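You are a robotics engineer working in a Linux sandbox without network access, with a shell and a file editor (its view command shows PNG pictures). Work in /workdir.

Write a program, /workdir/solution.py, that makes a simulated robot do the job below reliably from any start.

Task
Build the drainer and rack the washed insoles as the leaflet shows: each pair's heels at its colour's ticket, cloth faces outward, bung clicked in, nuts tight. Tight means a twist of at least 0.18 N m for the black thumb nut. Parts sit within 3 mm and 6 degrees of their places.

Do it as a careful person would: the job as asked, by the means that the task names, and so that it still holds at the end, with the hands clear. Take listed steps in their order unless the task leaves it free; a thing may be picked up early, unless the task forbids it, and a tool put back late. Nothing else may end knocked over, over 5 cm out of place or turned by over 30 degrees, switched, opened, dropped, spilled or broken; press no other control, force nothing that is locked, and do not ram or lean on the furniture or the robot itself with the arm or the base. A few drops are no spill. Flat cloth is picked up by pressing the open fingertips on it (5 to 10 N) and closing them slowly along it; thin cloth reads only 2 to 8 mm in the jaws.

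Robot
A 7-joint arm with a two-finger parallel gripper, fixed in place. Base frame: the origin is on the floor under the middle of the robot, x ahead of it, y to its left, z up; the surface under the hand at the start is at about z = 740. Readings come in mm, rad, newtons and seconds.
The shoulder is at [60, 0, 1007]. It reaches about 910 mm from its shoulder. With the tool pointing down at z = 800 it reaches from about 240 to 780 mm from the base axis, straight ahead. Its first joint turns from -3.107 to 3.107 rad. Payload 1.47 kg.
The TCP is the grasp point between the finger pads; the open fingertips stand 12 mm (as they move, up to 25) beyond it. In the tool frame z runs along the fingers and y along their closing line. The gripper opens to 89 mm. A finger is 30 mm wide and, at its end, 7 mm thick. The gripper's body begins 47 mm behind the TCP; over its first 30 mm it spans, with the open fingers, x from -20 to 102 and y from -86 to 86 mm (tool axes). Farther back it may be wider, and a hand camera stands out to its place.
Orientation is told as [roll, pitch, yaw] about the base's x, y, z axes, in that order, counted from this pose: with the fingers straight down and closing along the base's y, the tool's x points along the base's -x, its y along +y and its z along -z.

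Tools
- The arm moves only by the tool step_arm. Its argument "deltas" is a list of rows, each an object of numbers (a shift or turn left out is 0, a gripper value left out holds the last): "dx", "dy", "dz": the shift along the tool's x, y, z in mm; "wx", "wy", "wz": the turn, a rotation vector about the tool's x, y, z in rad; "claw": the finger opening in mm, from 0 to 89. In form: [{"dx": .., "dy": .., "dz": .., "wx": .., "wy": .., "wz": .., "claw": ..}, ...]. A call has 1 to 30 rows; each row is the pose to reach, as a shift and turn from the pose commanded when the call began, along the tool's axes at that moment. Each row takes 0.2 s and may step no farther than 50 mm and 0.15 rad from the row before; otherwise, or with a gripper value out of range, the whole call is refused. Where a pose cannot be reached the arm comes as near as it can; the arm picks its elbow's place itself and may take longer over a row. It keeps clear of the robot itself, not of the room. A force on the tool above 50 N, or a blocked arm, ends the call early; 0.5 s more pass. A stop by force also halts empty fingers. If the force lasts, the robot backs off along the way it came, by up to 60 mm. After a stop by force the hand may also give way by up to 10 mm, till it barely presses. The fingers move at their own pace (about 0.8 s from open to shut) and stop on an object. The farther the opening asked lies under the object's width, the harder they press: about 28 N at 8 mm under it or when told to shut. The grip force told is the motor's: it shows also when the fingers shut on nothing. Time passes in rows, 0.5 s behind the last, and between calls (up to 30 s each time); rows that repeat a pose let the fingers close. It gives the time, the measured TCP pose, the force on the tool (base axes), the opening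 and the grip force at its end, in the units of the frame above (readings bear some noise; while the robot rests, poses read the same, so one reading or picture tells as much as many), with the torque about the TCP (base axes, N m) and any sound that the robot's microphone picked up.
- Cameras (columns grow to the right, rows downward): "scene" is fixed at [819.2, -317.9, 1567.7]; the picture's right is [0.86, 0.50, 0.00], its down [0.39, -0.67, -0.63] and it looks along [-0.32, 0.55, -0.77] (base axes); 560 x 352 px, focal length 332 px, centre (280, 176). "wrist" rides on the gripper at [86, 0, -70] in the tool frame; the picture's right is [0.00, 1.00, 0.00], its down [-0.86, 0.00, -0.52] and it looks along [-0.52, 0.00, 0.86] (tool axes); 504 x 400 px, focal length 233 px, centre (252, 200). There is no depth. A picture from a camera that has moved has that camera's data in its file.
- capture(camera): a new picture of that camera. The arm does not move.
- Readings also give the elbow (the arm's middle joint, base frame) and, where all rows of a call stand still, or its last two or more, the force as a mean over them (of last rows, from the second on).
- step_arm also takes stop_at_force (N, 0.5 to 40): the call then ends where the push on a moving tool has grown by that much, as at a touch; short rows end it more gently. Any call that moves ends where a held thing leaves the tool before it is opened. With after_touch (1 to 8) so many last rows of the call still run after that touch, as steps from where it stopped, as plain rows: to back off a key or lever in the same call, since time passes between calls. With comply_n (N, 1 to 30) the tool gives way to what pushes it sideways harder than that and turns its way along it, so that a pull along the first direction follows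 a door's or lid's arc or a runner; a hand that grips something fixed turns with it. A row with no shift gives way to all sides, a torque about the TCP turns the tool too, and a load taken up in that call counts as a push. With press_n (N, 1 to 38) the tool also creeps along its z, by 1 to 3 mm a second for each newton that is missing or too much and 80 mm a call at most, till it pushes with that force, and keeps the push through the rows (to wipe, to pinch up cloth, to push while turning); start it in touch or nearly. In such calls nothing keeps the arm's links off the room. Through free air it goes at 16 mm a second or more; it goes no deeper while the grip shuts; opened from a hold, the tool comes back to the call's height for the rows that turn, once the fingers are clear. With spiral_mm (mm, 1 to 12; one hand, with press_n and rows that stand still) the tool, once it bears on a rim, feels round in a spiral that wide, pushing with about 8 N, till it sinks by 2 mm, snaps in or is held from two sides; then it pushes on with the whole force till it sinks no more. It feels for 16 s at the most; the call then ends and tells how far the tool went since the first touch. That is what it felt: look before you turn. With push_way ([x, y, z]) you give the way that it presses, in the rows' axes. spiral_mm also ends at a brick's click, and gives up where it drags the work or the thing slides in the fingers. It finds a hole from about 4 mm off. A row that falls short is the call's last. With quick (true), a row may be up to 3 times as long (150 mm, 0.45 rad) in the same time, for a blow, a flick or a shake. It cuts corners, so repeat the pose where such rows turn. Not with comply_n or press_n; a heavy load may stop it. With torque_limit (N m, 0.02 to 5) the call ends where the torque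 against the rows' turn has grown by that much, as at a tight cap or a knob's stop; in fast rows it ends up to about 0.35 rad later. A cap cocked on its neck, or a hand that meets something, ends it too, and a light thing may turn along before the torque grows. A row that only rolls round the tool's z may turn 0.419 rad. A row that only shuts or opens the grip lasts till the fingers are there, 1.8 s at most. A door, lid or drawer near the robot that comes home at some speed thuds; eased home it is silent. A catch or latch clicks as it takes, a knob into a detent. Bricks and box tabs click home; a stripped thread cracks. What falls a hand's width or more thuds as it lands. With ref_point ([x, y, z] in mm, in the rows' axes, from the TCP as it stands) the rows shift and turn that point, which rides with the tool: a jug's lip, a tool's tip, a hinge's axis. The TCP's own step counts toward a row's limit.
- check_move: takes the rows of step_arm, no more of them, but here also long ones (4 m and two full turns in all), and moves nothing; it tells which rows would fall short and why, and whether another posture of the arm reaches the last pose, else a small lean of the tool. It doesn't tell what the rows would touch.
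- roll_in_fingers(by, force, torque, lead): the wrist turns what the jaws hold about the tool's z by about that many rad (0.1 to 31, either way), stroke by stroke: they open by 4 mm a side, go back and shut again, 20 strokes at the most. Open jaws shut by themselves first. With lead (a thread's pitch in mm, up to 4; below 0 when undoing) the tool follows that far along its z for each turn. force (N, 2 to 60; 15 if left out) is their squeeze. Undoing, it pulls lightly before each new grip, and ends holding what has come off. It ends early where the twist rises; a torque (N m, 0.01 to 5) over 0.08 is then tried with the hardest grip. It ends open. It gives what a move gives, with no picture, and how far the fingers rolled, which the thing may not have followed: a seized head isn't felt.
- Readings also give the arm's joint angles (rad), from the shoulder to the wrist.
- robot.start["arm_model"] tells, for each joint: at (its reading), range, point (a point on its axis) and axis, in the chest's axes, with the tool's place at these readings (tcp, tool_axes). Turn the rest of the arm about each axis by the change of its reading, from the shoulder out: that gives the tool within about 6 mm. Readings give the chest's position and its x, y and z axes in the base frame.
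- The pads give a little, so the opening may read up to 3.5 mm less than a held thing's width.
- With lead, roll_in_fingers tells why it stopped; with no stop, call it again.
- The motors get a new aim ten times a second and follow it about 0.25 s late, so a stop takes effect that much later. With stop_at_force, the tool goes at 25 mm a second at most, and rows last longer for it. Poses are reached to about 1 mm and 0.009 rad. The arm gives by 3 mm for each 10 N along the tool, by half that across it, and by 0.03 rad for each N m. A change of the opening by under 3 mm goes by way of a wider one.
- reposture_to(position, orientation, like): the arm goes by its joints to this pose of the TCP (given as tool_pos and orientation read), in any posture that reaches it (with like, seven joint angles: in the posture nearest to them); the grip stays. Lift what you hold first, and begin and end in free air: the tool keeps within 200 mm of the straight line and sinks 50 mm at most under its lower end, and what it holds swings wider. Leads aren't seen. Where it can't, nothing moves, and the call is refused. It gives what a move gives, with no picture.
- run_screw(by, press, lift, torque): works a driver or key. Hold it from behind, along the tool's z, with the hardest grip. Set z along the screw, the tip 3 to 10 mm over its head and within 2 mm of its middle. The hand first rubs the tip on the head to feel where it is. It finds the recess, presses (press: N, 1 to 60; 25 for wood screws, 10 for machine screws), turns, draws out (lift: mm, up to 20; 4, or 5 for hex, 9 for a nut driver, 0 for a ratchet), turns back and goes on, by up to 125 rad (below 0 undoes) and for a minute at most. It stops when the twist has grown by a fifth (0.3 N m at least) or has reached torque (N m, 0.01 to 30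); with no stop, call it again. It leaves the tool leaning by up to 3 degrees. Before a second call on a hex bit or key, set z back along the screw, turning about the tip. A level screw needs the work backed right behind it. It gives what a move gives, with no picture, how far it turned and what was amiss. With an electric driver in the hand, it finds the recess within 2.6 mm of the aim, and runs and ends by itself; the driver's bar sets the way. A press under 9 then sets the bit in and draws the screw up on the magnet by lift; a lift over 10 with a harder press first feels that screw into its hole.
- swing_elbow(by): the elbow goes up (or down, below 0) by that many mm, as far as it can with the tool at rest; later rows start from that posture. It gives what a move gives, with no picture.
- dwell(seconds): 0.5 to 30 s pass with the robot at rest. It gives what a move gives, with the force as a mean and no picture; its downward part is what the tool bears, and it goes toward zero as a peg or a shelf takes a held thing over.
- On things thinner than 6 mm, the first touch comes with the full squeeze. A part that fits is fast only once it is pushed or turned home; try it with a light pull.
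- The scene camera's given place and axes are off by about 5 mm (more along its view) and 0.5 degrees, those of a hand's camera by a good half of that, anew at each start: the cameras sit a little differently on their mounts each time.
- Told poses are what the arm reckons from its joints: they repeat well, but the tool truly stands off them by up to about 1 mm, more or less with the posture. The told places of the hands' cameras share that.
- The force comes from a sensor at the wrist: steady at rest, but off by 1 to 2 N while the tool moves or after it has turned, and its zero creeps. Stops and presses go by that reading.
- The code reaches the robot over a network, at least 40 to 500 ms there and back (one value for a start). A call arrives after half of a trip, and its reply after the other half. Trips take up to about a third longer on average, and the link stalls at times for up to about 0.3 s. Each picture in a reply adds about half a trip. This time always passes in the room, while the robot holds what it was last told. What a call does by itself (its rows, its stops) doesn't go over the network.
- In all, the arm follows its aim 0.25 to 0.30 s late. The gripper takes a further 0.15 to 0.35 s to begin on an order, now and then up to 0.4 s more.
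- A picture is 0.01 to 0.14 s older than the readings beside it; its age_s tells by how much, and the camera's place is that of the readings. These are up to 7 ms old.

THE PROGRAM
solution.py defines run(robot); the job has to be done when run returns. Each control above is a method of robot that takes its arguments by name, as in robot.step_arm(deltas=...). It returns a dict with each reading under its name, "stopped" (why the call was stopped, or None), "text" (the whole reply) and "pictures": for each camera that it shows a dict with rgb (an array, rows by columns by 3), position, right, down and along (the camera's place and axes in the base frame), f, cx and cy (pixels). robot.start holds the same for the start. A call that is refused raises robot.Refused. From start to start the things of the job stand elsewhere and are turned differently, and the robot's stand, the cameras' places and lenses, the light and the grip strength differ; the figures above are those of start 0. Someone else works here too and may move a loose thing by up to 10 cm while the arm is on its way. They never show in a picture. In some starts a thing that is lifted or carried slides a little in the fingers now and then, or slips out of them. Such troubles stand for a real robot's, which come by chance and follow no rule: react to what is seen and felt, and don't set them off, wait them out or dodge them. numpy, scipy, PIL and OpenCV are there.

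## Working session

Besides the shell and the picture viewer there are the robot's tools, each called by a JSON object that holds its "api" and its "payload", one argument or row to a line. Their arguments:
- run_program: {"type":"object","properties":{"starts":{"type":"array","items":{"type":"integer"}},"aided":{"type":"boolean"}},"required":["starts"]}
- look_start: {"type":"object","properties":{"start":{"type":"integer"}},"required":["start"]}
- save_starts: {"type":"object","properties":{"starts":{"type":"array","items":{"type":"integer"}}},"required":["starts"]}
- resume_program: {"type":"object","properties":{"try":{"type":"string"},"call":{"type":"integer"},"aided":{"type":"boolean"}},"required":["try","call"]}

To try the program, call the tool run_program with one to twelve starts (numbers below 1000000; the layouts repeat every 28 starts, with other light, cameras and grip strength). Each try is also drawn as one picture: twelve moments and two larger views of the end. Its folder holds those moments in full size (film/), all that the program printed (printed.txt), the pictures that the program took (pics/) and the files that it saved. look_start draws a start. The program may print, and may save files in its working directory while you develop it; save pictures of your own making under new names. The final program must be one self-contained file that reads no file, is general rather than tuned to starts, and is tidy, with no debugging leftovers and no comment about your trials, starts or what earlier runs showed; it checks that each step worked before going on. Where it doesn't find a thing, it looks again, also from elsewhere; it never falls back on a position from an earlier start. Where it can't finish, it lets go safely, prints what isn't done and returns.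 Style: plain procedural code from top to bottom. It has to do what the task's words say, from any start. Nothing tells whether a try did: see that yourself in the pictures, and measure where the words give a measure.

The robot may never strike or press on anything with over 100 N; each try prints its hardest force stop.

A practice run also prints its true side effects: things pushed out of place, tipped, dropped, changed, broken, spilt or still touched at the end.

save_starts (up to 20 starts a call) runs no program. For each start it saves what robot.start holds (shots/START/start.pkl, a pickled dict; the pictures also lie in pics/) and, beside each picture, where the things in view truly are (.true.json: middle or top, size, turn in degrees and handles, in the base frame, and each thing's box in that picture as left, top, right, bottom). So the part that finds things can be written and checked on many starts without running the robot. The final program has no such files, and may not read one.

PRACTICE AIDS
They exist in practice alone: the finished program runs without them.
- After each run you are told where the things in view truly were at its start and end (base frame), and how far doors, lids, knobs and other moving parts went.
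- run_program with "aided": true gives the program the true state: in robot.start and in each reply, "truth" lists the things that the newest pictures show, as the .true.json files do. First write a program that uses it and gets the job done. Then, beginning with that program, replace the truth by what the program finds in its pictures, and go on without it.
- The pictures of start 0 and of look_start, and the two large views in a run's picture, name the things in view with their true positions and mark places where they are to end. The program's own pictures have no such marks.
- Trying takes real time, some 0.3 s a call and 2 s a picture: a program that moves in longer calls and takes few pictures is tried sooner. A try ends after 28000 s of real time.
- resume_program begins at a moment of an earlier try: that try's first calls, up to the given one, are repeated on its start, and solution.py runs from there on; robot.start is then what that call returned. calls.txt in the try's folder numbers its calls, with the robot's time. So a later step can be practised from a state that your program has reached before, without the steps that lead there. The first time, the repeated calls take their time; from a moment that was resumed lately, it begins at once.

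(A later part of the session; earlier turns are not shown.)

```bash
cd /workdir && cat src/d_free.py src/h_track.py
```

```text
# ---------------------------------------------------------------- finding a fallen part in any pose

def clues_of(view, part):
    """For each pixel its colour, its likeness to the part, and how far off the part could show there."""
    rows, columns = np.indices(view['soft'].shape[:2])[:, ::2, ::2]
    pixels, scene = np.c_[columns.ravel(), rows.ravel()], others_than(part)
    depth, _, owner = cast(scene + [view['hand']], camera_of(view)[:3, 3], rays_of(view, pixels))
    twins = [index for index, item in enumerate(scene) if item['colour'] in ('white', part['colour'])]
    depth, doubt = (np.float32(a).reshape(rows.shape) for a in (depth * inside(view, pixels), np.isin(owner, twins)))
    depth, doubt = (cv2.resize(a, view['soft'].shape[1::-1], interpolation=cv2.INTER_NEAREST)
                    for a in (depth, cv2.dilate(doubt, None)))
    shades = dict(comb=dict(dim_white=1), handle=dict(dim_teal=1), insole=dict(foam=0.5, lit_foam=0.5))
    looks = {part['colour']: 1, **shades.get(part['kind'], {})}
    alike = np.max([weight * likeness(view['soft'], colour) for colour, weight in looks.items()], 0)
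    return np.dstack([np.log(view['soft'] + 30), alike * (1 - 0.7 * doubt), depth])


def outline_scores(part, frames, views, clues):
    """For many poses at once, how well the views show the part's colour just inside its outline and not outside."""
    edges = np.vstack([solid['edges'] for solid in part['solids'] if np.ptp(solid['bounds'][:, 2]) > 0.5])
    point, _, face1, face2 = np.float32(np.random.default_rng(0).permutation(edges)[:200]).transpose(1, 0, 2)
    total, count = 0, 0
    for view, clue in zip(views, clues):
        relative, sides = np.float32(inv(camera_of(view)) @ frames), []
        front1, front2 = (inv(relative)[:, :3, 3] @ face.T > np.sum(face * point, 1) for face in (face1, face2))
        which, edge = np.nonzero(front1 != front2)
        for out in (-1.7, 2.2):
            local = relative[:, :3, :3].reshape(-1, 3) @ (point + out * (face1 + face2)).T
            local = local.reshape(len(frames), 3, -1)[which, :, edge] + relative[which, :3, 3]
            pixel = local[:, :2] / np.maximum(local[:, 2:], 1) * view['f'] + view['centre'] + 0.5
            column, row = np.int32(np.clip(pixel, 0, np.array(clue.shape[1::-1]) - 1)).T
            sides.append(clue[row, column])
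        inner, outer = sides
        shown = norm(local, axis=1) < inner[:, 4] + 5
        contrast = np.tanh(2.5 * norm(inner[:, :3] - outer[:, :3], axis=1))
        value = inner[:, 3] * (0.25 + 0.45 * contrast + 0.3 * (1 - outer[:, 3]))
        total = total + np.bincount(which, shown * value, len(frames))
        count = count + np.bincount(which, 0.5 + 0.5 * shown, len(frames))
    sunk = STATE['table'] - (frames[:, 2, :3] @ point.T).min(1) - frames[:, 2, 3]
    return total / count - 0.02 * np.maximum(sunk - 1, 0)


def twists(shifts, turns):
    frames = np.tile(np.eye(4), (len(turns), 1, 1))
    frames[:, :3, :3], frames[:, :3, 3] = Rotation.from_rotvec(turns).as_matrix(), shifts
    return frames


def first_guesses(part, views, clues, span, rng, count=9000):
    """Poses at random that put a point of the part where all the views show its colour."""
    centre, table = middle_of(part)[:2], STATE['table']
    spots = rng.uniform((*centre - span, table), (*centre + span, table + ROD_TOP), (300000, 3))
    votes, voters = 0, 0.5
    for view, clue in zip(views, clues):
        alike, depth = sample(clue[..., 3:], project(view, spots).reshape(500, -1, 2)).reshape(-1, 2).T
        shown = norm(spots - camera_of(view)[:3, 3], axis=1) < depth
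        votes, voters = votes + alike * shown, voters + 0.2 + 0.8 * shown
    chance = (votes / voters) ** 8 + 1e-12
    spots = spots[rng.choice(len(spots), count, p=chance / chance.sum())]
    yaws = yaw_of(part['pose']) + rng.normal(0, rng.choice((0.2, 9, 9), count))
    tips = rng.choice((0, 0, 0, 0.5, 1, 1.57, 1.57, 2.1, 3.14), count) * rng.choice((-1, 1), count)
    tilts = rng.normal(0, rng.choice((0.03, 0.12), (count, 1)), (count, 3)) + np.outer(tips, (1, 0, 0))
    points = rng.choice(part['points'], count)
    return twists(spots, np.outer(yaws, (0, 0, 1))) @ twists(0, tilts) @ twists(-points, 0 * points)


def ranked(frames, scores, middle):
    """The best of the frames first; one that lies where better ones do counts less."""
    order = np.argsort(-scores)[:1200]
    centres = (frames[order] @ middle)[:, :3, 3]
    rivals = np.tril(norm(centres[:, None] - centres, axis=2) < 15, -1).sum(1)
    return frames[order[np.argsort(0.06 * np.log1p(rivals) - scores[order])]]


def best_outlines(part, views, clues, span):
    """The poses whose outlines fit best, after ever smaller random steps from the first guesses."""
    rng, middle, size = np.random.default_rng(len(views)), pose(*bounds_of(part).mean(0)), size_of(part)
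    frames = np.vstack([[part['pose']], first_guesses(part, views, clues, span, rng)])
    scores, levers = outline_scores(part, frames, views, clues), np.sqrt(size @ size - size ** 2) / 2
    for step, count in zip(np.geomspace(4 + size.max() / 25, 0.7, 30), np.geomspace(300, 16, 30).astype(int)):
        moves = rng.normal(0, step, (count * 12, 6)) * (rng.random((count * 12, 6)) < 0.5)
        moves[::12] = 0
        frames = np.repeat(ranked(frames, scores, middle)[:count], 12, 0)
        frames = frames @ middle @ twists(moves[:, :3], moves[:, 3:] / levers) @ inv(middle)
        scores = outline_scores(part, frames, views, clues)
        best = scores.reshape(count, 12).argmax(1) + 12 * np.arange(count)
        frames, scores = frames[best], scores[best]
    return ranked(frames, scores, middle)[:4]


def rolled(part, frame, angle):
    """A part's frame turned about its x through its middle."""
    middle = bounds_of(part).mean(0)
    return frame @ twist(middle, (angle, 0, 0)) @ pose(*-middle)


def face_up(part, frame):
    """Of the turns about its z that leave a part the same, the one with its y most upward."""
    if part['kind'] in ROUND:
        return frame @ pose(yaw=np.arctan2(-frame[2, 0], frame[2, 1]))
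    return frame @ pose(yaw=np.pi * (frame[2, 1] < 0 and part['kind'] != 'insole'))


def variants_of(part, frame):
    """Poses with much the same outline as the frame's, each with its slack: free, upright or at rest."""
    frame, centre = face_up(part, frame), apply(frame, bounds_of(part).mean(0))
    rolls = dict(comb=[np.pi], handle=(0.8, 1.6, 2.4), nut=[np.pi / 2]).get(part['kind'], [])
    variants = [(rolled(part, frame, roll), FREELY) for roll in (0, *rolls)]
    variants.append((rolled(part, frame, -np.arctan2(frame[2, 1], frame[2, 2])), UNROLLED))
    for rest in rests_of(part) if part['kind'] != 'insole' else []:
        count = 1 if abs(rest[2, 2]) > 0.9 else 8 if part['kind'] == 'bung' else 2
        for yaw in yaw_of(frame) + np.arange(count) * 2 * np.pi / count:
            resting = pose(*centre[:2], STATE['table'] + ground_at(centre), yaw) @ rest
            if -12 < centre[2] - apply(resting, bounds_of(part).mean(0))[2] < 30:
                variants.append((resting, ON_TABLE))
    return variants


def search_freely(part, views, span):
    """Set a part to the pose, upright or not, at which the views show it best, and tell how well they do."""
    clues, tried = [clues_of(view, part) for view in views], []
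    for frame in [*best_outlines(part, views, clues, span), part['pose'], *part.get('home', ())[:1]]:
        for part['pose'], slack in variants_of(part, frame):
            if part['kind'] == 'comb':
                count_teeth(part, views)
            edges = fit(part, views, (4, 3, 2), slack, pose(*middle_of(part), yaw_of(part['pose'])))
            outline = outline_scores(part, part['pose'][None], views, clues)[0]
            likely = {FREELY: 0, UNROLLED: 0.04, ON_TABLE: 0.07}[slack] - 0.07 * (part['pose'][2, 2] < -0.7)
            tried.append((edges + 0.7 * outline + likely, min(edges, outline), part['pose'], edges, outline, likely))
    STATE['tried'] = sorted(tried, key=lambda entry: -entry[0]) #DEV
    _, score, frame = max(tried, key=lambda entry: entry[0])[:3]
    part['pose'] = face_up(part, frame)
    return score


def set_top_end(part, views, before):
    """Tell a part's like ends apart: its top falls away from where it was, and a ticket's top bears its number."""
    away = (middle_of(part) - apply(before, bounds_of(part).mean(0))) * (1, 1, 0)
    evidence = part['pose'][:3, 2] @ (before[:3, 2] + 0.3 * unit(away))
    if part['kind'] == 'ticket' and part['pose'][2, 1] > 0.5:
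        ends = [colours_at(part, views, lattice(range(-7, 8, 2), [3], range(z, z + 11, 2))) for z in (5, 25)]
        if min(map(len, ends)) > 20:
            evidence = ends[1].min(1).std() - ends[0].min(1).std()
    if evidence < 0 and part['kind'] in ('ticket', 'post', 'handle', 'nut'):
        part['pose'] = face_up(part, rolled(part, part['pose'], np.pi))


# ---------------------------------------------------------------- keeping track of things

def overview(point, heights=(245, 330)):
    """A view from above of what lies round a point, from the first of the heights at which the hand has room."""
    outward, obstacles = (point - SHOULDER) * (1, 1, 0), obstacles_for(STATE['held'])
    pitch = np.clip((norm(outward) - 310) / 300, 0, 0.55)
    if STATE['held'] is None and STATE['opening'] < 80:
        climb()
        set_claw(89)
    for height in heights:
        place = SHOULDER[:2] + max(norm(outward) - 70 * pitch, 240) * unit(outward[:2])
        tool = within_reach(tool_at((*place, STATE['table'] + height), bearing_of(point), pitch))
        if visit_cost(tool, 89, obstacles, 0) < strain(tool) * 2 + 0.1:
            break
    return look_from(tool if STATE['held'] is None else way_up(tool, hang_of(tool))[-1])


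def confirm(item, views, slack=None):
    """Refine the pose of a thing if the views show it there, and tell how well they do."""
    before = item['pose']
    score = fit(item, views, (6, 3, 2), *((slack, before) if slack else ()))
    if score < SEEN:
        set_pose(item, before)
    return score


def shift_since(item, before):
    return norm(apply(item['pose'], item['points']) - apply(before, item['points']), axis=1).max()


def recheck(item, views):
    """Tell whether the views show a free-standing thing, and follow it if it has been moved."""
    before = item['pose']
    score, near = confirm(item, views), item['pose']
    if score < 0.45 or item['kind'] in ('comb', 'handle', 'strip'):
        if search(item, views, middle_of(item), 130) > 0.15 and agreement(item, views) > max(score + 0.02, SEEN):
            dev(' MOVED', item['kind'], score, STATE['tried'][0][2:], show(before), show(item['pose'])) #DEV
            score, near = agreement(item, views), item['pose']
    if item['kind'] != 'leaflet' and before[:3, 0] @ near[:3, 0] < 0:
        near = near @ pose(yaw=np.pi)
    set_pose(item, near)
    if shift_since(item, before) < 4:
        set_pose(item, before)
    if score < 0.45: dev(' weak', item['kind'], score) #DEV
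    return score > SEEN


def views_round(point, offsets, heights=(245, 330)):
    """Views of a point from places that lie outward and leftward of it by the offsets."""
    return [overview(apply(pose(*point, bearing_of(point)), (*offset, 0)), heights) for offset in offsets]


def places_to_search(centre):
    """The centre, then places all over the table, the nearest first."""
    places = [apply(pose(*SHOULDER[:2], centre[2], bearing), (radius, 0, 0))
              for radius in (380, 600) for bearing in STATE['ahead'] + np.arange(-1.2, 1.2, 200 / radius)]
    places = [place for place in places if inland(place) > -40 and bearing_of(place) < MAST - 0.25]
    return [centre] + sorted(places, key=lambda place: norm(place - centre))


def trace(part):
    """Find a loose part wherever and however it has come to lie; return the views of its surroundings."""
    before, centre, length, count = part['pose'], middle_of(part), size_of(part).max(), len(THINGS)
    try:
        for place in places_to_search(centre):
            wide = views_round(place, [(0, 0), (0, -130), (0, 130)])
            part['pose'] = pose(*place - centre) @ before
            score = search_freely(part, wide, 140 + length / 3)
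            dev(' trace', place[:2], STATE['tried'][0][3:], middle_of(part)) #DEV
            if score > 0.18 and inland(middle_of(part)) > -150:
                heights = (100, 150, 245, 330) if length < 50 else (200, 245, 330)
                close = views_round(middle_of(part), [(0, -90), (0, 90), (-70, 0)], heights)
                score = search_freely(part, close + wide[:1], 20 + length / 2)
                dev(' close', STATE['tried'][0][3:], middle_of(part), part['pose'][2, :3]); dev_draw(close[-1], [part]) #DEV
                if score > SEEN:
                    set_top_end(part, close, before)
                    return wide
                # What only looked like the part stands in the list for now, so that it is not found again.
                THINGS.append(dict(model(part['kind'], part['colour']), pose=part['pose']))
    finally:
        del THINGS[count:]
    part['pose'] = before
    raise LookupError(f"the {part['colour']} {part['kind']} was not found again")


def find_again(item):
    """Look for a standing thing from both sides of its place, then all over the table."""
    views = views_round(middle_of(item), [(0, -130), (0, 130)])
    if not recheck(item, views):
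        seek(item, sweep(STATE['ahead'] + np.linspace(-1.1, 0.9, 6), 500, 290, 0.5))
        views = [overview(middle_of(item))]
        if not recheck(item, views):
            raise RuntimeError(f"the {item['kind']} was not found again")
    return views


def locate(part, disturbed=False):
    """Look whether a part, and what stands near it, is still in its place; find it again if not."""
    holder = part['base'] or part
    before, loose = holder['pose'], holder['kind'] in ENTRY
    views = [] if loose and (disturbed or part['kind'] == 'bung') else [overview(middle_of(part))]
    if not (views and recheck(holder, views)):
        views = trace(part) if loose else find_again(holder)
    for item in others_than(holder):
        near = norm((apply(item['pose'], item['points']) - middle_of(part))[:, :2], axis=1).min()
        if item['base'] is None and item is not STATE['held'] and near < 200:
            recheck(item, views)
    if holder['kind'] == 'tub' and shift_since(holder, before) > 1:
        views = look_into(holder)
        for insole in [item for item in THINGS if item['base'] is holder]:
            confirm(insole, views, IN_SLOT)
```

```bash
cd /workdir && cat src/i_work.py src/g_job.py
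```

```text
# ---------------------------------------------------------------- taking and setting parts

def close_look(part, tool, opening):
    """A view of a part from above the pose at which the tool will grip it."""
    stands = [raised(tool, 60 if part['kind'] in HALF_SPAN else 25)]
    if part['kind'] in ('comb', 'handle'):
        # Its place along its length is sure only where both ends show.
        stands = [within_reach(raised(tool @ pose(ahead), up)) for up in (60, 110, 170) for ahead in (0, 25, 50)]
        ends = apply(part['pose'], feet_of(part) * 1.13 + (0, 0, part['points'][:, 2].max()))
        obstacles = obstacles_for(None)
        stands = [stand for stand in stands if visit_cost(stand, opening, obstacles, 0) < np.inf
                  and all(-0.82 < y / z < 0.68 for _, y, z in apply(inv(stand @ STATE['mount']), ends))] + stands[6:7]
    return look_from(stands[0])


def reach_for(part, grip, opening):
    """Bring the open fingers round a part, after a last close look at it."""
    kind, before = part['kind'], part['pose']
    jaws = np.array([[(-15, -opening / 2 - 9, -30), (15, opening / 2 + 9, fingertip(opening))]])
    clear = next(back for back in itertools.count(10, 2)
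                 if gaps(jaws, apply(inv(backed(before @ grip, back)) @ before, part['points']))[0] > 6)
    climb()
    set_claw(opening)
    if on_end(part) or kind == 'nut' and part['base']:
        travel(within_reach(backed(before @ grip, clear)))
    else:
        view = close_look(part, backed(before @ grip, clear), opening)
        score = confirm(part, [view], dict(insole=ACROSS_SLOT, handle=(30, 30, 1, 1e-5, 1e-5, 0.3)).get(kind))
        dev(' seen', score, (inv(before) @ part['pose'])[:3, 3]); dev_draw(view, [part]) #DEV
        if score < SEEN:
            part['base'] = None
            raise RuntimeError('it is not where it was')
        if kind == 'comb':
            count_teeth(part, [view])
        part['pose'] = raised(part['pose'], before[2, 3] - part['pose'][2, 3])
    tool = part['pose'] @ grip
    move(backed(tool, clear))
    if feel(tool, 6) and norm((STATE['tool'] - tool)[:3, 3]) > 2.5:
        raise RuntimeError('the fingers met something')
    settle(tool, [(0, 0, 15)], 0.6)


def take(part, plan):
    """Pick a part up by the planned grip."""
    grip, width = leaned(plan['grip'], plan['lean'], plan['width']), plan['width']
    reach_for(part, grip, plan['opening'])
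    set_claw(0)
    dev(' gripped', STATE['opening']) #DEV
    if not 0.7 * width < STATE['opening'] < width + 2.5 + 20 * abs(plan['lean']):
        set_claw(plan['opening'])
        raise RuntimeError('the fingers did not get hold of it')
    lag = inv(part['pose'] @ grip) @ STATE['tool']
    if part['base'] or part['kind'] != 'insole' or 'home' not in part:
        part['home'] = part['pose'], part['base']
    part['base'] = None
    STATE.update(held=part, width=width,
                 in_hand=inv(plan['grip'] @ twist(lag[:3, 3] * (1, 0, 1), turn_of(lag) * (0, 1, 0))))
    move(raised(STATE['aim'], FREEING.get(part['kind'], 20)), 12)


def feet_of(part):
    return lattice((-1, 1), [0], [0]) * HALF_SPAN.get(part['kind'], 0)


def height_over(target):
    return (STATE['tool'] @ STATE['in_hand'])[2, 3] - target[2, 3]


def press(force, spiral):
    return follow([STATE['aim']] * 5, press_n=force, spiral_mm=spiral, push_way=(-STATE['aim'][2, :3]).tolist())


def release(part, frame, base):
    part.update(pose=frame, base=base)
    STATE['held'] = None
    set_claw(STATE['width'] + 10)
    move(within_reach(raised(STATE['aim'], 36)), 13)


def set_down(part, frame, base=None):
    tool = frame @ inv(STATE['in_hand'])
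    travel(raised(tool, 60 if base else 25))
    if not feel(raised(tool, 8), 4):
        settle(raised(tool, 8), apply(STATE['in_hand'], feet_of(part)), 0.8)
        feel(raised(STATE['aim'], -22), 3)
    dev(' set down', height_over(frame)) #DEV
    release(part, frame, base)


def put_aside():
    """Let go of what is held where it is safe: an insole where it came from, all else on the bare table."""
    part = STATE['held']
    obstacles = obstacles_for(part)
    for spot in free_spots(part, np.eye(4)) if part['kind'] != 'insole' else []:
        if visit_cost(spot @ inv(STATE['in_hand']), STATE['width'] + 10, obstacles, 25) < 2:
            set_down(part, spot)
            return
    set_down(part, *part['home'])


def pushes_of(part):
    """Ways to push a part to where it has more room or is nearer, best first: a frame with x against the push, and how far."""
    obstacles, points, centre, pushes = obstacles_for(part), apply(part['pose'], part['points']), middle_of(part), []
    for yaw in np.arange(0, 12, 3 if size_of(part).max() > 50 else 1) * np.pi / 6:
        frame = pose(*centre[:2], points[:, 2].min(), yaw_of(part['pose']) + yaw)
        local, near = apply(inv(frame), points), apply(inv(frame), obstacles)
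        low, high = local.min(0), local.max(0)
        ahead = near[(near[:, 0] < low[0] + 3) & (near[:, 1] > low[1] + 2) & (near[:, 1] < high[1] - 2), 0]
        waist = np.clip([[low, high]], -35, 35) + [[(0, 0, -9), (0, 0, 999)]]
        for distance in np.arange(20, min(low[0] - ahead.max(initial=-999) - 8, 161), 10):
            goal = apply(frame, (-distance, 0, 0))
            if inland(goal) > min(inland(centre), 20):
                room = min(gaps(waist, near + (distance, 0, 0))[0], 25)
                pushes.append((room - max(norm((goal - SHOULDER)[:2]), 680) / 4 - distance / 20, frame, distance))
    return [push[1:] for push in sorted(pushes, key=lambda push: -push[0])]


def nudge(part):
    """Push a part that no grip can reach along the ground, with the fingertips behind it."""
    obstacles, points = obstacles_for(part), apply(part['pose'], part['points'])
    for frame, distance in pushes_of(part):
        side = int(apply(inv(frame), points)[:, 1].max() / 40)
        for along, heading, pitch in lattice(sorted(range(-side, side + 1), key=abs), (0, 3.14, 1.57, -1.57, 0.4, -0.4),
                                             np.arange(10) / 10):
            tool = frame @ tool_at((0, 40 * along, 2), heading, pitch) @ pose(15 * (pitch > 0), 0, -fingertip(4))
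            while gaps(hand_boxes(4), apply(inv(tool), points)).min() < 5:
                tool = pose(*2 * frame[:3, 0]) @ tool
            path = [pose(*-push * frame[:3, 0]) @ tool for push in np.linspace(0, distance + 5, 6)]
            if all(visit_cost(step, 4, obstacles, 20) < np.inf for step in path):
                dev(' NUDGE', -distance * frame[:2, 0], along, heading, pitch) #DEV
                climb()
                set_claw(4)
                travel(raised(tool, 20))
                if not feel(tool, 4):
                    feel(path[-1], 5)
                move(raised(STATE['aim'], 20))
                return
    raise LookupError(f"no way to grip the {part['colour']} {part['kind']} was found")


def fetch(part):
    """Bring a part that no grip can take straight to its seat to a free spot nearer by, as upright as can be."""
    kind, rests = part['kind'], rests_of(part)
    if kind in ROUND and part['pose'][2, 2] < -0.99:
        part['pose'] = pose(*part['pose'][:3, 3], bearing_of(part['pose'][:3, 3]) + np.pi / 2) @ DOWN
    if kind == 'comb':
        # A comb on its side is stood on end, where its faces can be gripped.
        rests[1:1] = [twist((0, 0, 119), (0, np.pi / 2, 0)) @ pose(0, 0, -24, flip) for flip in (0, np.pi)]
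    if kind == 'handle':
        # A handle on its edge is tilted till it will fall flat.
        rests[1:] = [twist((0, 0, 13 * np.sin(1)), (1, 0, 0))]
    fallen = part['pose'][2, 2] < 0.98
    leans = sorted(0.07 * np.arange(-5, 6), key=abs)[:11 if kind == 'comb' else 7]
    grips = grips_of(part) + (fallen_grips(part) if fallen else [])
    for dearest, rest in itertools.product((5, np.inf), rests):
        plan = choose_grip(part, grips, free_spots(part, rest), 25, leans, dearest)
        if plan:
            dev(' FETCH', show(plan['target']), rest[2, 2], (plan['target'] @ plan['grip'])[:3, 2]) #DEV
            take(part, plan)
            set_down(part, plan['target'])
            return
    nudge(part)


def ease_on(target):
    """Lower the handle over the rods one end first, a millimetre at a time, shifting the end that meets its rod."""
    misses, height, unloaded = [0, 0], ENTRY['handle'] + 9, None
    while height > ENTRY['handle'] - 14:
        if max(misses) >= 20:
            return
        x, y = np.add(SHIFTS[misses[0]], (0.4 * np.sin(misses[1]), 0))
        swing = (0, 0.9, -0.9, 0.4, -0.4, 1.8, -1.8, 2.7, -2.7)[misses[1] % 9] / (2 * ROD_X)
        tool = target @ pose(x - ROD_X, y, height, swing) @ twist(turn=(0, -0.035, 0)) @ pose(ROD_X) @ inv(STATE['in_hand'])
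        if unloaded is None:
            move(tool)
            note(STATE['robot'].dwell(seconds=1))
            unloaded = STATE['force'], STATE['torque']
        follow([tool])
        force, torque = STATE['force'] - unloaded[0], STATE['torque'] - unloaded[1]
        moment = (torque + np.cross(STATE['tool'][:3, 3] - apply(target, (0, 0, 26)), force) / 1000) @ target[:3, 1]
        end = int(moment < 0)
        load = 0.4 * force[2] + 0.6 * abs(moment) / (ROD_X / 1000)
        dev('  settle ease', height, force[2], moment, load) #DEV
        if load > 0.8 and height + 10 * end > ENTRY['handle'] - 4.5:
            dev(' miss', end, height, load) #DEV
            misses[end], height = misses[end] + 1, height + 2.5
            follow([raised(tool, 2.5)])
        else:
            height -= 1
    feel(target @ pose(x - ROD_X, y, 11, swing) @ pose(ROD_X) @ inv(STATE['in_hand']), 5)
    feel(raised(STATE['aim'], -15), 5)
    dev(' eased', height_over(target), STATE['force'] - unloaded[0], STATE['torque'] - unloaded[1]) #DEV
    if height_over(target) > 3:
        # It may rest on the step below the rods' threads.
        press(10, 1.5)


def peck(part, target):
    """Lower the held part into its seat; where it meets the rim, lift it and try again a little to the side."""
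    kind, heading = part['kind'], pose(yaw=yaw_of(STATE['aim']))
    entry, over = ENTRY[kind], ENTRY[kind] + 9
    for x, y in SHIFTS[:1 if kind == 'insole' else 24]:
        above = pose(*apply(heading, (x, y, over))) @ target @ inv(STATE['in_hand'])
        if not feel(above, 4):
            settle(above, apply(STATE['in_hand'], feet_of(part)), 0.7 if kind in HALF_SPAN else 0.5)
            if not feel(raised(STATE['aim'], entry - 6 - over), 2.5, 1.0):
                feel(raised(STATE['aim'], -entry), 4)
        if PLAY[kind] < height_over(target) < entry - 4 and kind != 'post':
            feel(raised(STATE['aim'], -height_over(target) - 6), 9)
        dev(' felt', height_over(target), x, y) #DEV
        if height_over(target) < max(PLAY[kind], entry - 25):
            return
        over = max(height_over(target), entry) + 4
        move(raised(STATE['aim'], over - height_over(target)), 8)


def put(part, seat):
    """Feel the held part into its seat in the pan and let it go there."""
    pan, kind, entry = first_of('pan'), part['kind'], ENTRY[part['kind']]
    before, above = pan['pose'], raised(pan['pose'] @ seat @ inv(STATE['in_hand']), entry + 30)
    view = look_from(above)
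    score = confirm(pan, [view])
    dev(' pan', score, show(pan['pose'])); dev_draw(view, [part, pan]) #DEV
    if score < SEEN:
        locate(pan)
        if shift_since(pan, before) > 1:
            raise RuntimeError('the pan is not where it was')
        travel(above)
    target, play = pan['pose'] @ seat, PLAY[kind]
    move(raised(target @ inv(STATE['in_hand']), entry + 14))
    if kind == 'handle':
        ease_on(target)
    else:
        peck(part, target)
    dev(' home', height_over(target)) #DEV
    if height_over(target) > play or kind == 'bung' and 'snap' not in press(30, 4)['text']:
        move(raised(STATE['tool'], entry + 12 - min(height_over(target), entry)), 8)
        raise RuntimeError('it did not go home')
    release(part, target, pan)


def is_seated(part, seat):
    """Look whether a part sits in its place; an insole is looked at from both sides."""
    pan, insole = first_of('pan'), part['kind'] == 'insole'
    views = [overview(middle_of(part) + side * pan['pose'][:3, 0]) for side in ((130, -130) if insole else (0,))]
    confirm(pan, views)
    score = confirm(part, views, IN_SLOT if insole else None)
    offset = (inv(pan['pose'] @ seat) @ part['pose'])[:2, 3]
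    dev(' placed', score, offset); dev_draw(views[-1], [part, pan]) #DEV
    if score < SEEN:
        part['base'] = None
        return False
    if norm(offset) > (6 if part['kind'] in ('post', 'handle') else 3) or insole and abs(offset[0]) > 1.7:
        return False
    part['pose'] = part['pose'] if insole else pan['pose'] @ seat
    return True


def stroke_of(nut):
    """The least pitched grip on a nut that can swing well round its rod, and how far it swings to each side."""
    obstacles, best = obstacles_for(nut), (None, 0.0)
    down = raised(nut['pose'], min(nut['turned'] / (2 * np.pi) - THREAD, 0))
    for pitch in np.arange(7) * 0.14:
        grip, swing = grip_at(0, 2.5, 0, pitch, 7, 27), 0.0
        while swing < 1.3 and all(visit_cost(down @ pose(yaw=side * (swing + 0.2)) @ grip, 37, obstacles, 25) < np.inf
                                  for side in (-1, 1)):
            swing += 0.1
        best = max(best, (grip, swing), key=lambda entry: entry[1])
        if swing > 0.85:
            break
    if best[1] < 0.3:
        raise RuntimeError('the hand cannot turn round the rod')
    return best


def tighten(nut):
    """Run a nut down its rod stroke by stroke, then turn it in small steps till the wrist feels it tight."""
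    nut['pose'] = pose(*nut['pose'][:3, 3], bearing_of(nut['pose'][:3, 3]))
    grip, swing = stroke_of(nut)
    dev(' stroke', np.arcsin(grip[2, 0]), swing) #DEV
    reach_for(nut, grip, 37)
    trim, snug, peak = pose(*(STATE['aim'] - nut['pose'] @ grip)[:3, 3]), False, 0.0
    top, last = raised(nut['pose'], min(nut['turned'] / (2 * np.pi), THREAD)), nut['turned'] + 2 * np.pi * (THREAD + 3)
    while peak < TIGHT:
        angles = np.linspace(swing, -swing, int(2 * swing / (0.04 if snug else 0.14)) + 2)
        drops = np.minimum((nut['turned'] + swing - angles) / (2 * np.pi), THREAD)
        path = [trim @ raised(top, -drop) @ pose(yaw=angle) @ grip for angle, drop in zip(angles, drops)]
        move_round(path[0], nut['pose'][:3, 3])
        unloaded = twist_about(nut)
        set_claw(0)
        if abs(STATE['opening'] - 27) > 3:
            set_claw(37)
            nut['base'] = nut['base'] if nut['turned'] else None
            raise RuntimeError('the fingers did not get hold of it')
        if snug:
            twists = [] #DEV
            for frame in path[1:]:
                follow([frame])
                peak = max(peak, twist_about(nut) - unloaded)
                twists.append(twist_about(nut) - unloaded) #DEV
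                if peak > TIGHT + 0.07:
                    break
            dev(' twists', nut['turned'], np.array(twists)) #DEV
            snug = peak > 0.1
        else:
            snug = bool(follow(path[1:], torque_limit=0.12)['stopped'])
            dev('  settle stroke', nut['turned'], snug, STATE['force'], twist_about(nut) - unloaded) #DEV
        nut['turned'] += abs(turn_of(STATE['tool'] @ inv(path[0]))[2])
        nut['pose'] = raised(top, -min(nut['turned'] / (2 * np.pi), THREAD))
        set_claw(37)
        if nut['turned'] > last:
            nut.update(pose=rolled(nut, nut['pose'], np.pi), turned=0.0)
            raise RuntimeError('it turns without getting tight, so it will be tried the other way up')
    move(within_reach(raised(STATE['aim'], 30)), 13)
    if nut['turned'] < 2 * np.pi * (THREAD - 3):
        raise RuntimeError('it jams before it is down')


def twist_about(nut):
    lever = (STATE['tool'][:3, 3] - nut['pose'][:3, 3]) / 1000
    return (STATE['torque'] + np.cross(lever, STATE['force']))[2]


def move_round(goal, centre):
    """Go to the goal on an arc round the upright through the centre."""
    turn = turn_of(STATE['aim'] @ inv(goal))[2]
    angles = np.linspace(turn, 0, int(abs(turn) / 0.14) + 2)[1:]
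    if follow([pose(*centre, angle) @ pose(*-centre) @ goal for angle in angles])['stopped']:
        raise RuntimeError('the turn back was stopped')


def install(part, seat):
    """Bring a part to its seat, trying again after whatever goes wrong; tell whether it is there."""
    pan, kind = first_of('pan'), part['kind']
    for attempt in range(12):
        try:
            if STATE['held'] is not None:
                put_aside()
            if part['base'] is not pan:
                locate(part, attempt > 0)
            elif kind == 'nut' and part['pose'][2, 2] > 0:
                tighten(part)
                return True
            targets = [pan['pose'] @ seat @ turn for turn in turns_of(part)]
            plan = choose_grip(part, grips_of(part), targets, ENTRY[kind] + 14)
            if plan is None and kind == 'insole':
                return False
            if plan is None:
                fetch(part)
                continue
            place = inv(pan['pose']) @ plan['target']
            take(part, plan)
            put(part, place)
            # The bung was heard to click in; a nut is judged as it is tightened.
            if kind == 'bung' or kind != 'nut' and is_seated(part, place):
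                return True
        except RuntimeError as trouble:
            print(f"Trouble with the {part['colour']} {kind}: {trouble}.")
            dev(' TROUBLE', trouble) #DEV
    return False


def steps():
    """The parts with their seats in the pan's frame, in the leaflet's order."""
    def parts(kind, colour=None):
        found = [item for item in THINGS if item['kind'] == kind and colour in (None, item['colour'])]
        return sorted(found, key=lambda item: -item.get('cloth', 0))

    order = [(first_of('bung'), pose(z=9))]
    order += zip(parts('comb'), (pose(0, 60, FLOOR), pose(0, -60, FLOOR)))
    order += [(parts('ticket', colour)[0], pose(x, SLOT_Y, FLOOR + 2)) for colour, x in zip(PAIRS, SLOTS)]
    for colour, x in zip(PAIRS, SLOTS):
        order += zip(parts('insole', colour), [pose(x + side, 15.7, FLOOR + 14, np.pi / 2) for side in (-14, 14)])
    order += zip(parts('post'), (pose(-ROD_X, 0, FLOOR), pose(ROD_X, 0, FLOOR)))
    order += [(first_of('handle'), pose(z=FLOOR + 135))]
    order += zip(parts('nut'), [pose(x, 0, FLOOR + 147 + THREAD) for x in (-ROD_X, ROD_X)])
    return order


def clear_hand():
    """Set down what is still held, open the fingers a little and raise the hand."""
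    try:
        if STATE['held'] is not None:
            put_aside()
        set_claw(STATE['opening'] + 8)
        follow(way_up(STATE['aim'], 130))
    except (RuntimeError, STATE['robot'].Refused) as trouble:
        print(f'The hand could not get clear: {trouble}.')


def run(robot):
    THINGS.clear()
    STATE.update(robot=robot, arm=robot.start['arm_model'], table=740.0, gain=np.ones(3), held=None)
    note(robot.start)
    picture, camera = robot.start['pictures']['wrist'], np.eye(4)
    camera[:3] = np.c_[picture['right'], picture['down'], picture['along'], picture['position']]
    STATE.update(aim=STATE['tool'], mount=inv(STATE['tool']) @ twist(camera[:3, 3], turn_of(camera)))
    left = ['the whole job']
    try:
        survey()
        order = steps()
        left = [f"{part['colour']} {part['kind']}" for part, _ in order]
        for part, seat in order:
            dev('STEP', part['colour'], part['kind'], show(part['pose'])) #DEV
            if not install(part, seat):
                break
            left.pop(0)
    except (LookupError, RuntimeError, robot.Refused) as trouble:
        print(f'Stopped: {trouble}.')
        dev(' STOPPED', trouble) #DEV
    clear_hand()
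    print(f"Not done: {', '.join(left)}." if left else 'The drainer is built and the insoles are racked.')
# ---------------------------------------------------------------- the first look round

def first_of(kind):
    return next(item for item in THINGS if item['kind'] == kind)


def sweep(bearings, radius, height, pitch):
    bearings = bearings - max(bearings.max() - MAST, 0)
    return [look_from(tool_at((*(SHOULDER[:2] + radius * np.array([np.cos(bearing), np.sin(bearing)])),
                               STATE['table'] + height), bearing, pitch)) for bearing in bearings]


def seek(item, views):
    """Search the whole table for a thing, looking again from elsewhere where the views don't show it."""
    ahead = STATE['ahead']
    centre = SHOULDER + 400 * np.array([np.cos(ahead), np.sin(ahead), 0])
    for radius in (430, 580, None):
        score = search(item, views, centre, 760)
        dev('found', item['kind'], score, show(item['pose']), item['pose'][2, 2]) #DEV
        if score > 0.13:
            return
        if radius:
            views += sweep(ahead + np.linspace(-1.3, 1.1, 7), radius, 290, 0.5)
    raise LookupError(f"no {item['kind']} was found")


def find(kind, views):
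    item = model(kind)
    seek(item, views)
    THINGS.append(item)
    return item


def calibrate(pan, views):
    """Find how the camera sits on the hand, and which way the pan faces, from views with the hand turned all round."""
    bearing, close, mount, tried = bearing_of(pan['pose'][:3, 3]), [], STATE['mount'], []
    for headings, out, height in (((2.2, 0.75, -0.75, -2.2), 70, 240), ((-2.36, -0.79, 0.79, 2.36), 0, 145)):
        for heading in np.add(bearing, headings):
            close.append(look_from(pose(*pan['pose'][:3, 3], heading) @ tool_at((out, 0, height), 0)))
        fit(pan, close, (6, 4))
    for frame in (pan['pose'], pan['pose'] @ pose(yaw=np.pi)):
        pan['pose'], STATE['mount'] = frame, mount
        score = fit(pan, close + best_views(pan, views), (6, 6, 4, 2, 1.5), (30, 30, 0.1, 1e-4, 1e-4, 0.3),
                    mount_slack=(3, 3, 3, 0.006, 0.006, 0.006))
        slots, bars = (colours_at(pan, close, lattice(np.add(SLOTS, x), [SLOT_Y], [RAIL + 0.1])) for x in (0, 28))
        tried.append((score + np.log(bars.mean() / slots.mean()), pan['pose'], STATE['mount']))
    _, frame, STATE['mount'] = max(tried, key=lambda entry: entry[0])
    pan['pose'], STATE['table'] = pose(*frame[:3, 3], yaw_of(frame)), frame[2, 3]
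    dev('calibrated', [t[0] for t in tried], show(pan['pose']), STATE['mount'][:3, 3]) #DEV


def look_into(tub):
    views = [look_from(tub['pose'] @ tool_at((-60, y, 240), 0, 0.35)) for y in (150, 0, -150)]
    fit(tub, views, (3, 2))
    return views


def survey():
    """Find every thing of the job."""
    STATE['ahead'] = ahead = bearing_of(STATE['tool'][:3, 3])
    views = sweep(ahead + np.linspace(-0.9, 0.7, 5), 470, 390, 0.45)
    balance_colours(views)
    pan = find('pan', views)
    STATE['ahead'] = ahead = bearing_of(pan['pose'][:3, 3])
    views += sweep(ahead + np.array([-0.65, -0.2, 0.25]), 520, 340, 0.8)
    calibrate(pan, views)
    for kind in ('leaflet', 'tub', 'stand'):
        holder = find(kind, views)
    THINGS.extend(dict(model('post'), pose=holder['pose'] @ pose(x, 0, 10), base=holder) for x in (-30, 30))
    for kind in ('strip', 'handle', 'bung', 'block', 'comb', 'comb', 'nut', 'nut'):
        find(kind, views)
    bung, block, tub, strip = map(first_of, ('bung', 'block', 'tub', 'strip'))
    if norm(bung['pose'][:2, 3] - block['pose'][:2, 3]) < 15:
        bung.update(pose=raised(block['pose'], 7), base=block)
    close = look_into(tub)
    for insole in sort_by_colour('insole', tub, [pose(0, y, 8) for y in range(-98, 99, 28)], list(PAIRS) * 2, close):
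        score = fit(insole, close, (4, 2), IN_SLOT, insole['pose'])
        insole['cloth'] = cloth_side(insole, close)
        dev('insole', insole['colour'], score, insole['cloth'], show(insole['pose'])) #DEV
    points = np.vstack([apply(item['pose'], item['points']) for item in THINGS])
    STATE['spread'] = cv2.convexHull(np.float32(points[points[:, 2] < STATE['table'] + 5, :2]))
    centre = strip['pose'][:3, 3]
    close = [look_from(tool_at(centre + (0, 0, 240), bearing_of(centre)))]
    fit(strip, close, (3, 2))
    tickets = sort_by_colour('ticket', strip, [pose(x, 0, 4) for x in (-66, -22, 22, 66)], list(PAIRS), close)
    dev('tickets', [(t['colour'], show(t['pose'])) for t in tickets], np.sort(STATE['costs'][:, :, 0])[:, :2].ravel()) #DEV
```

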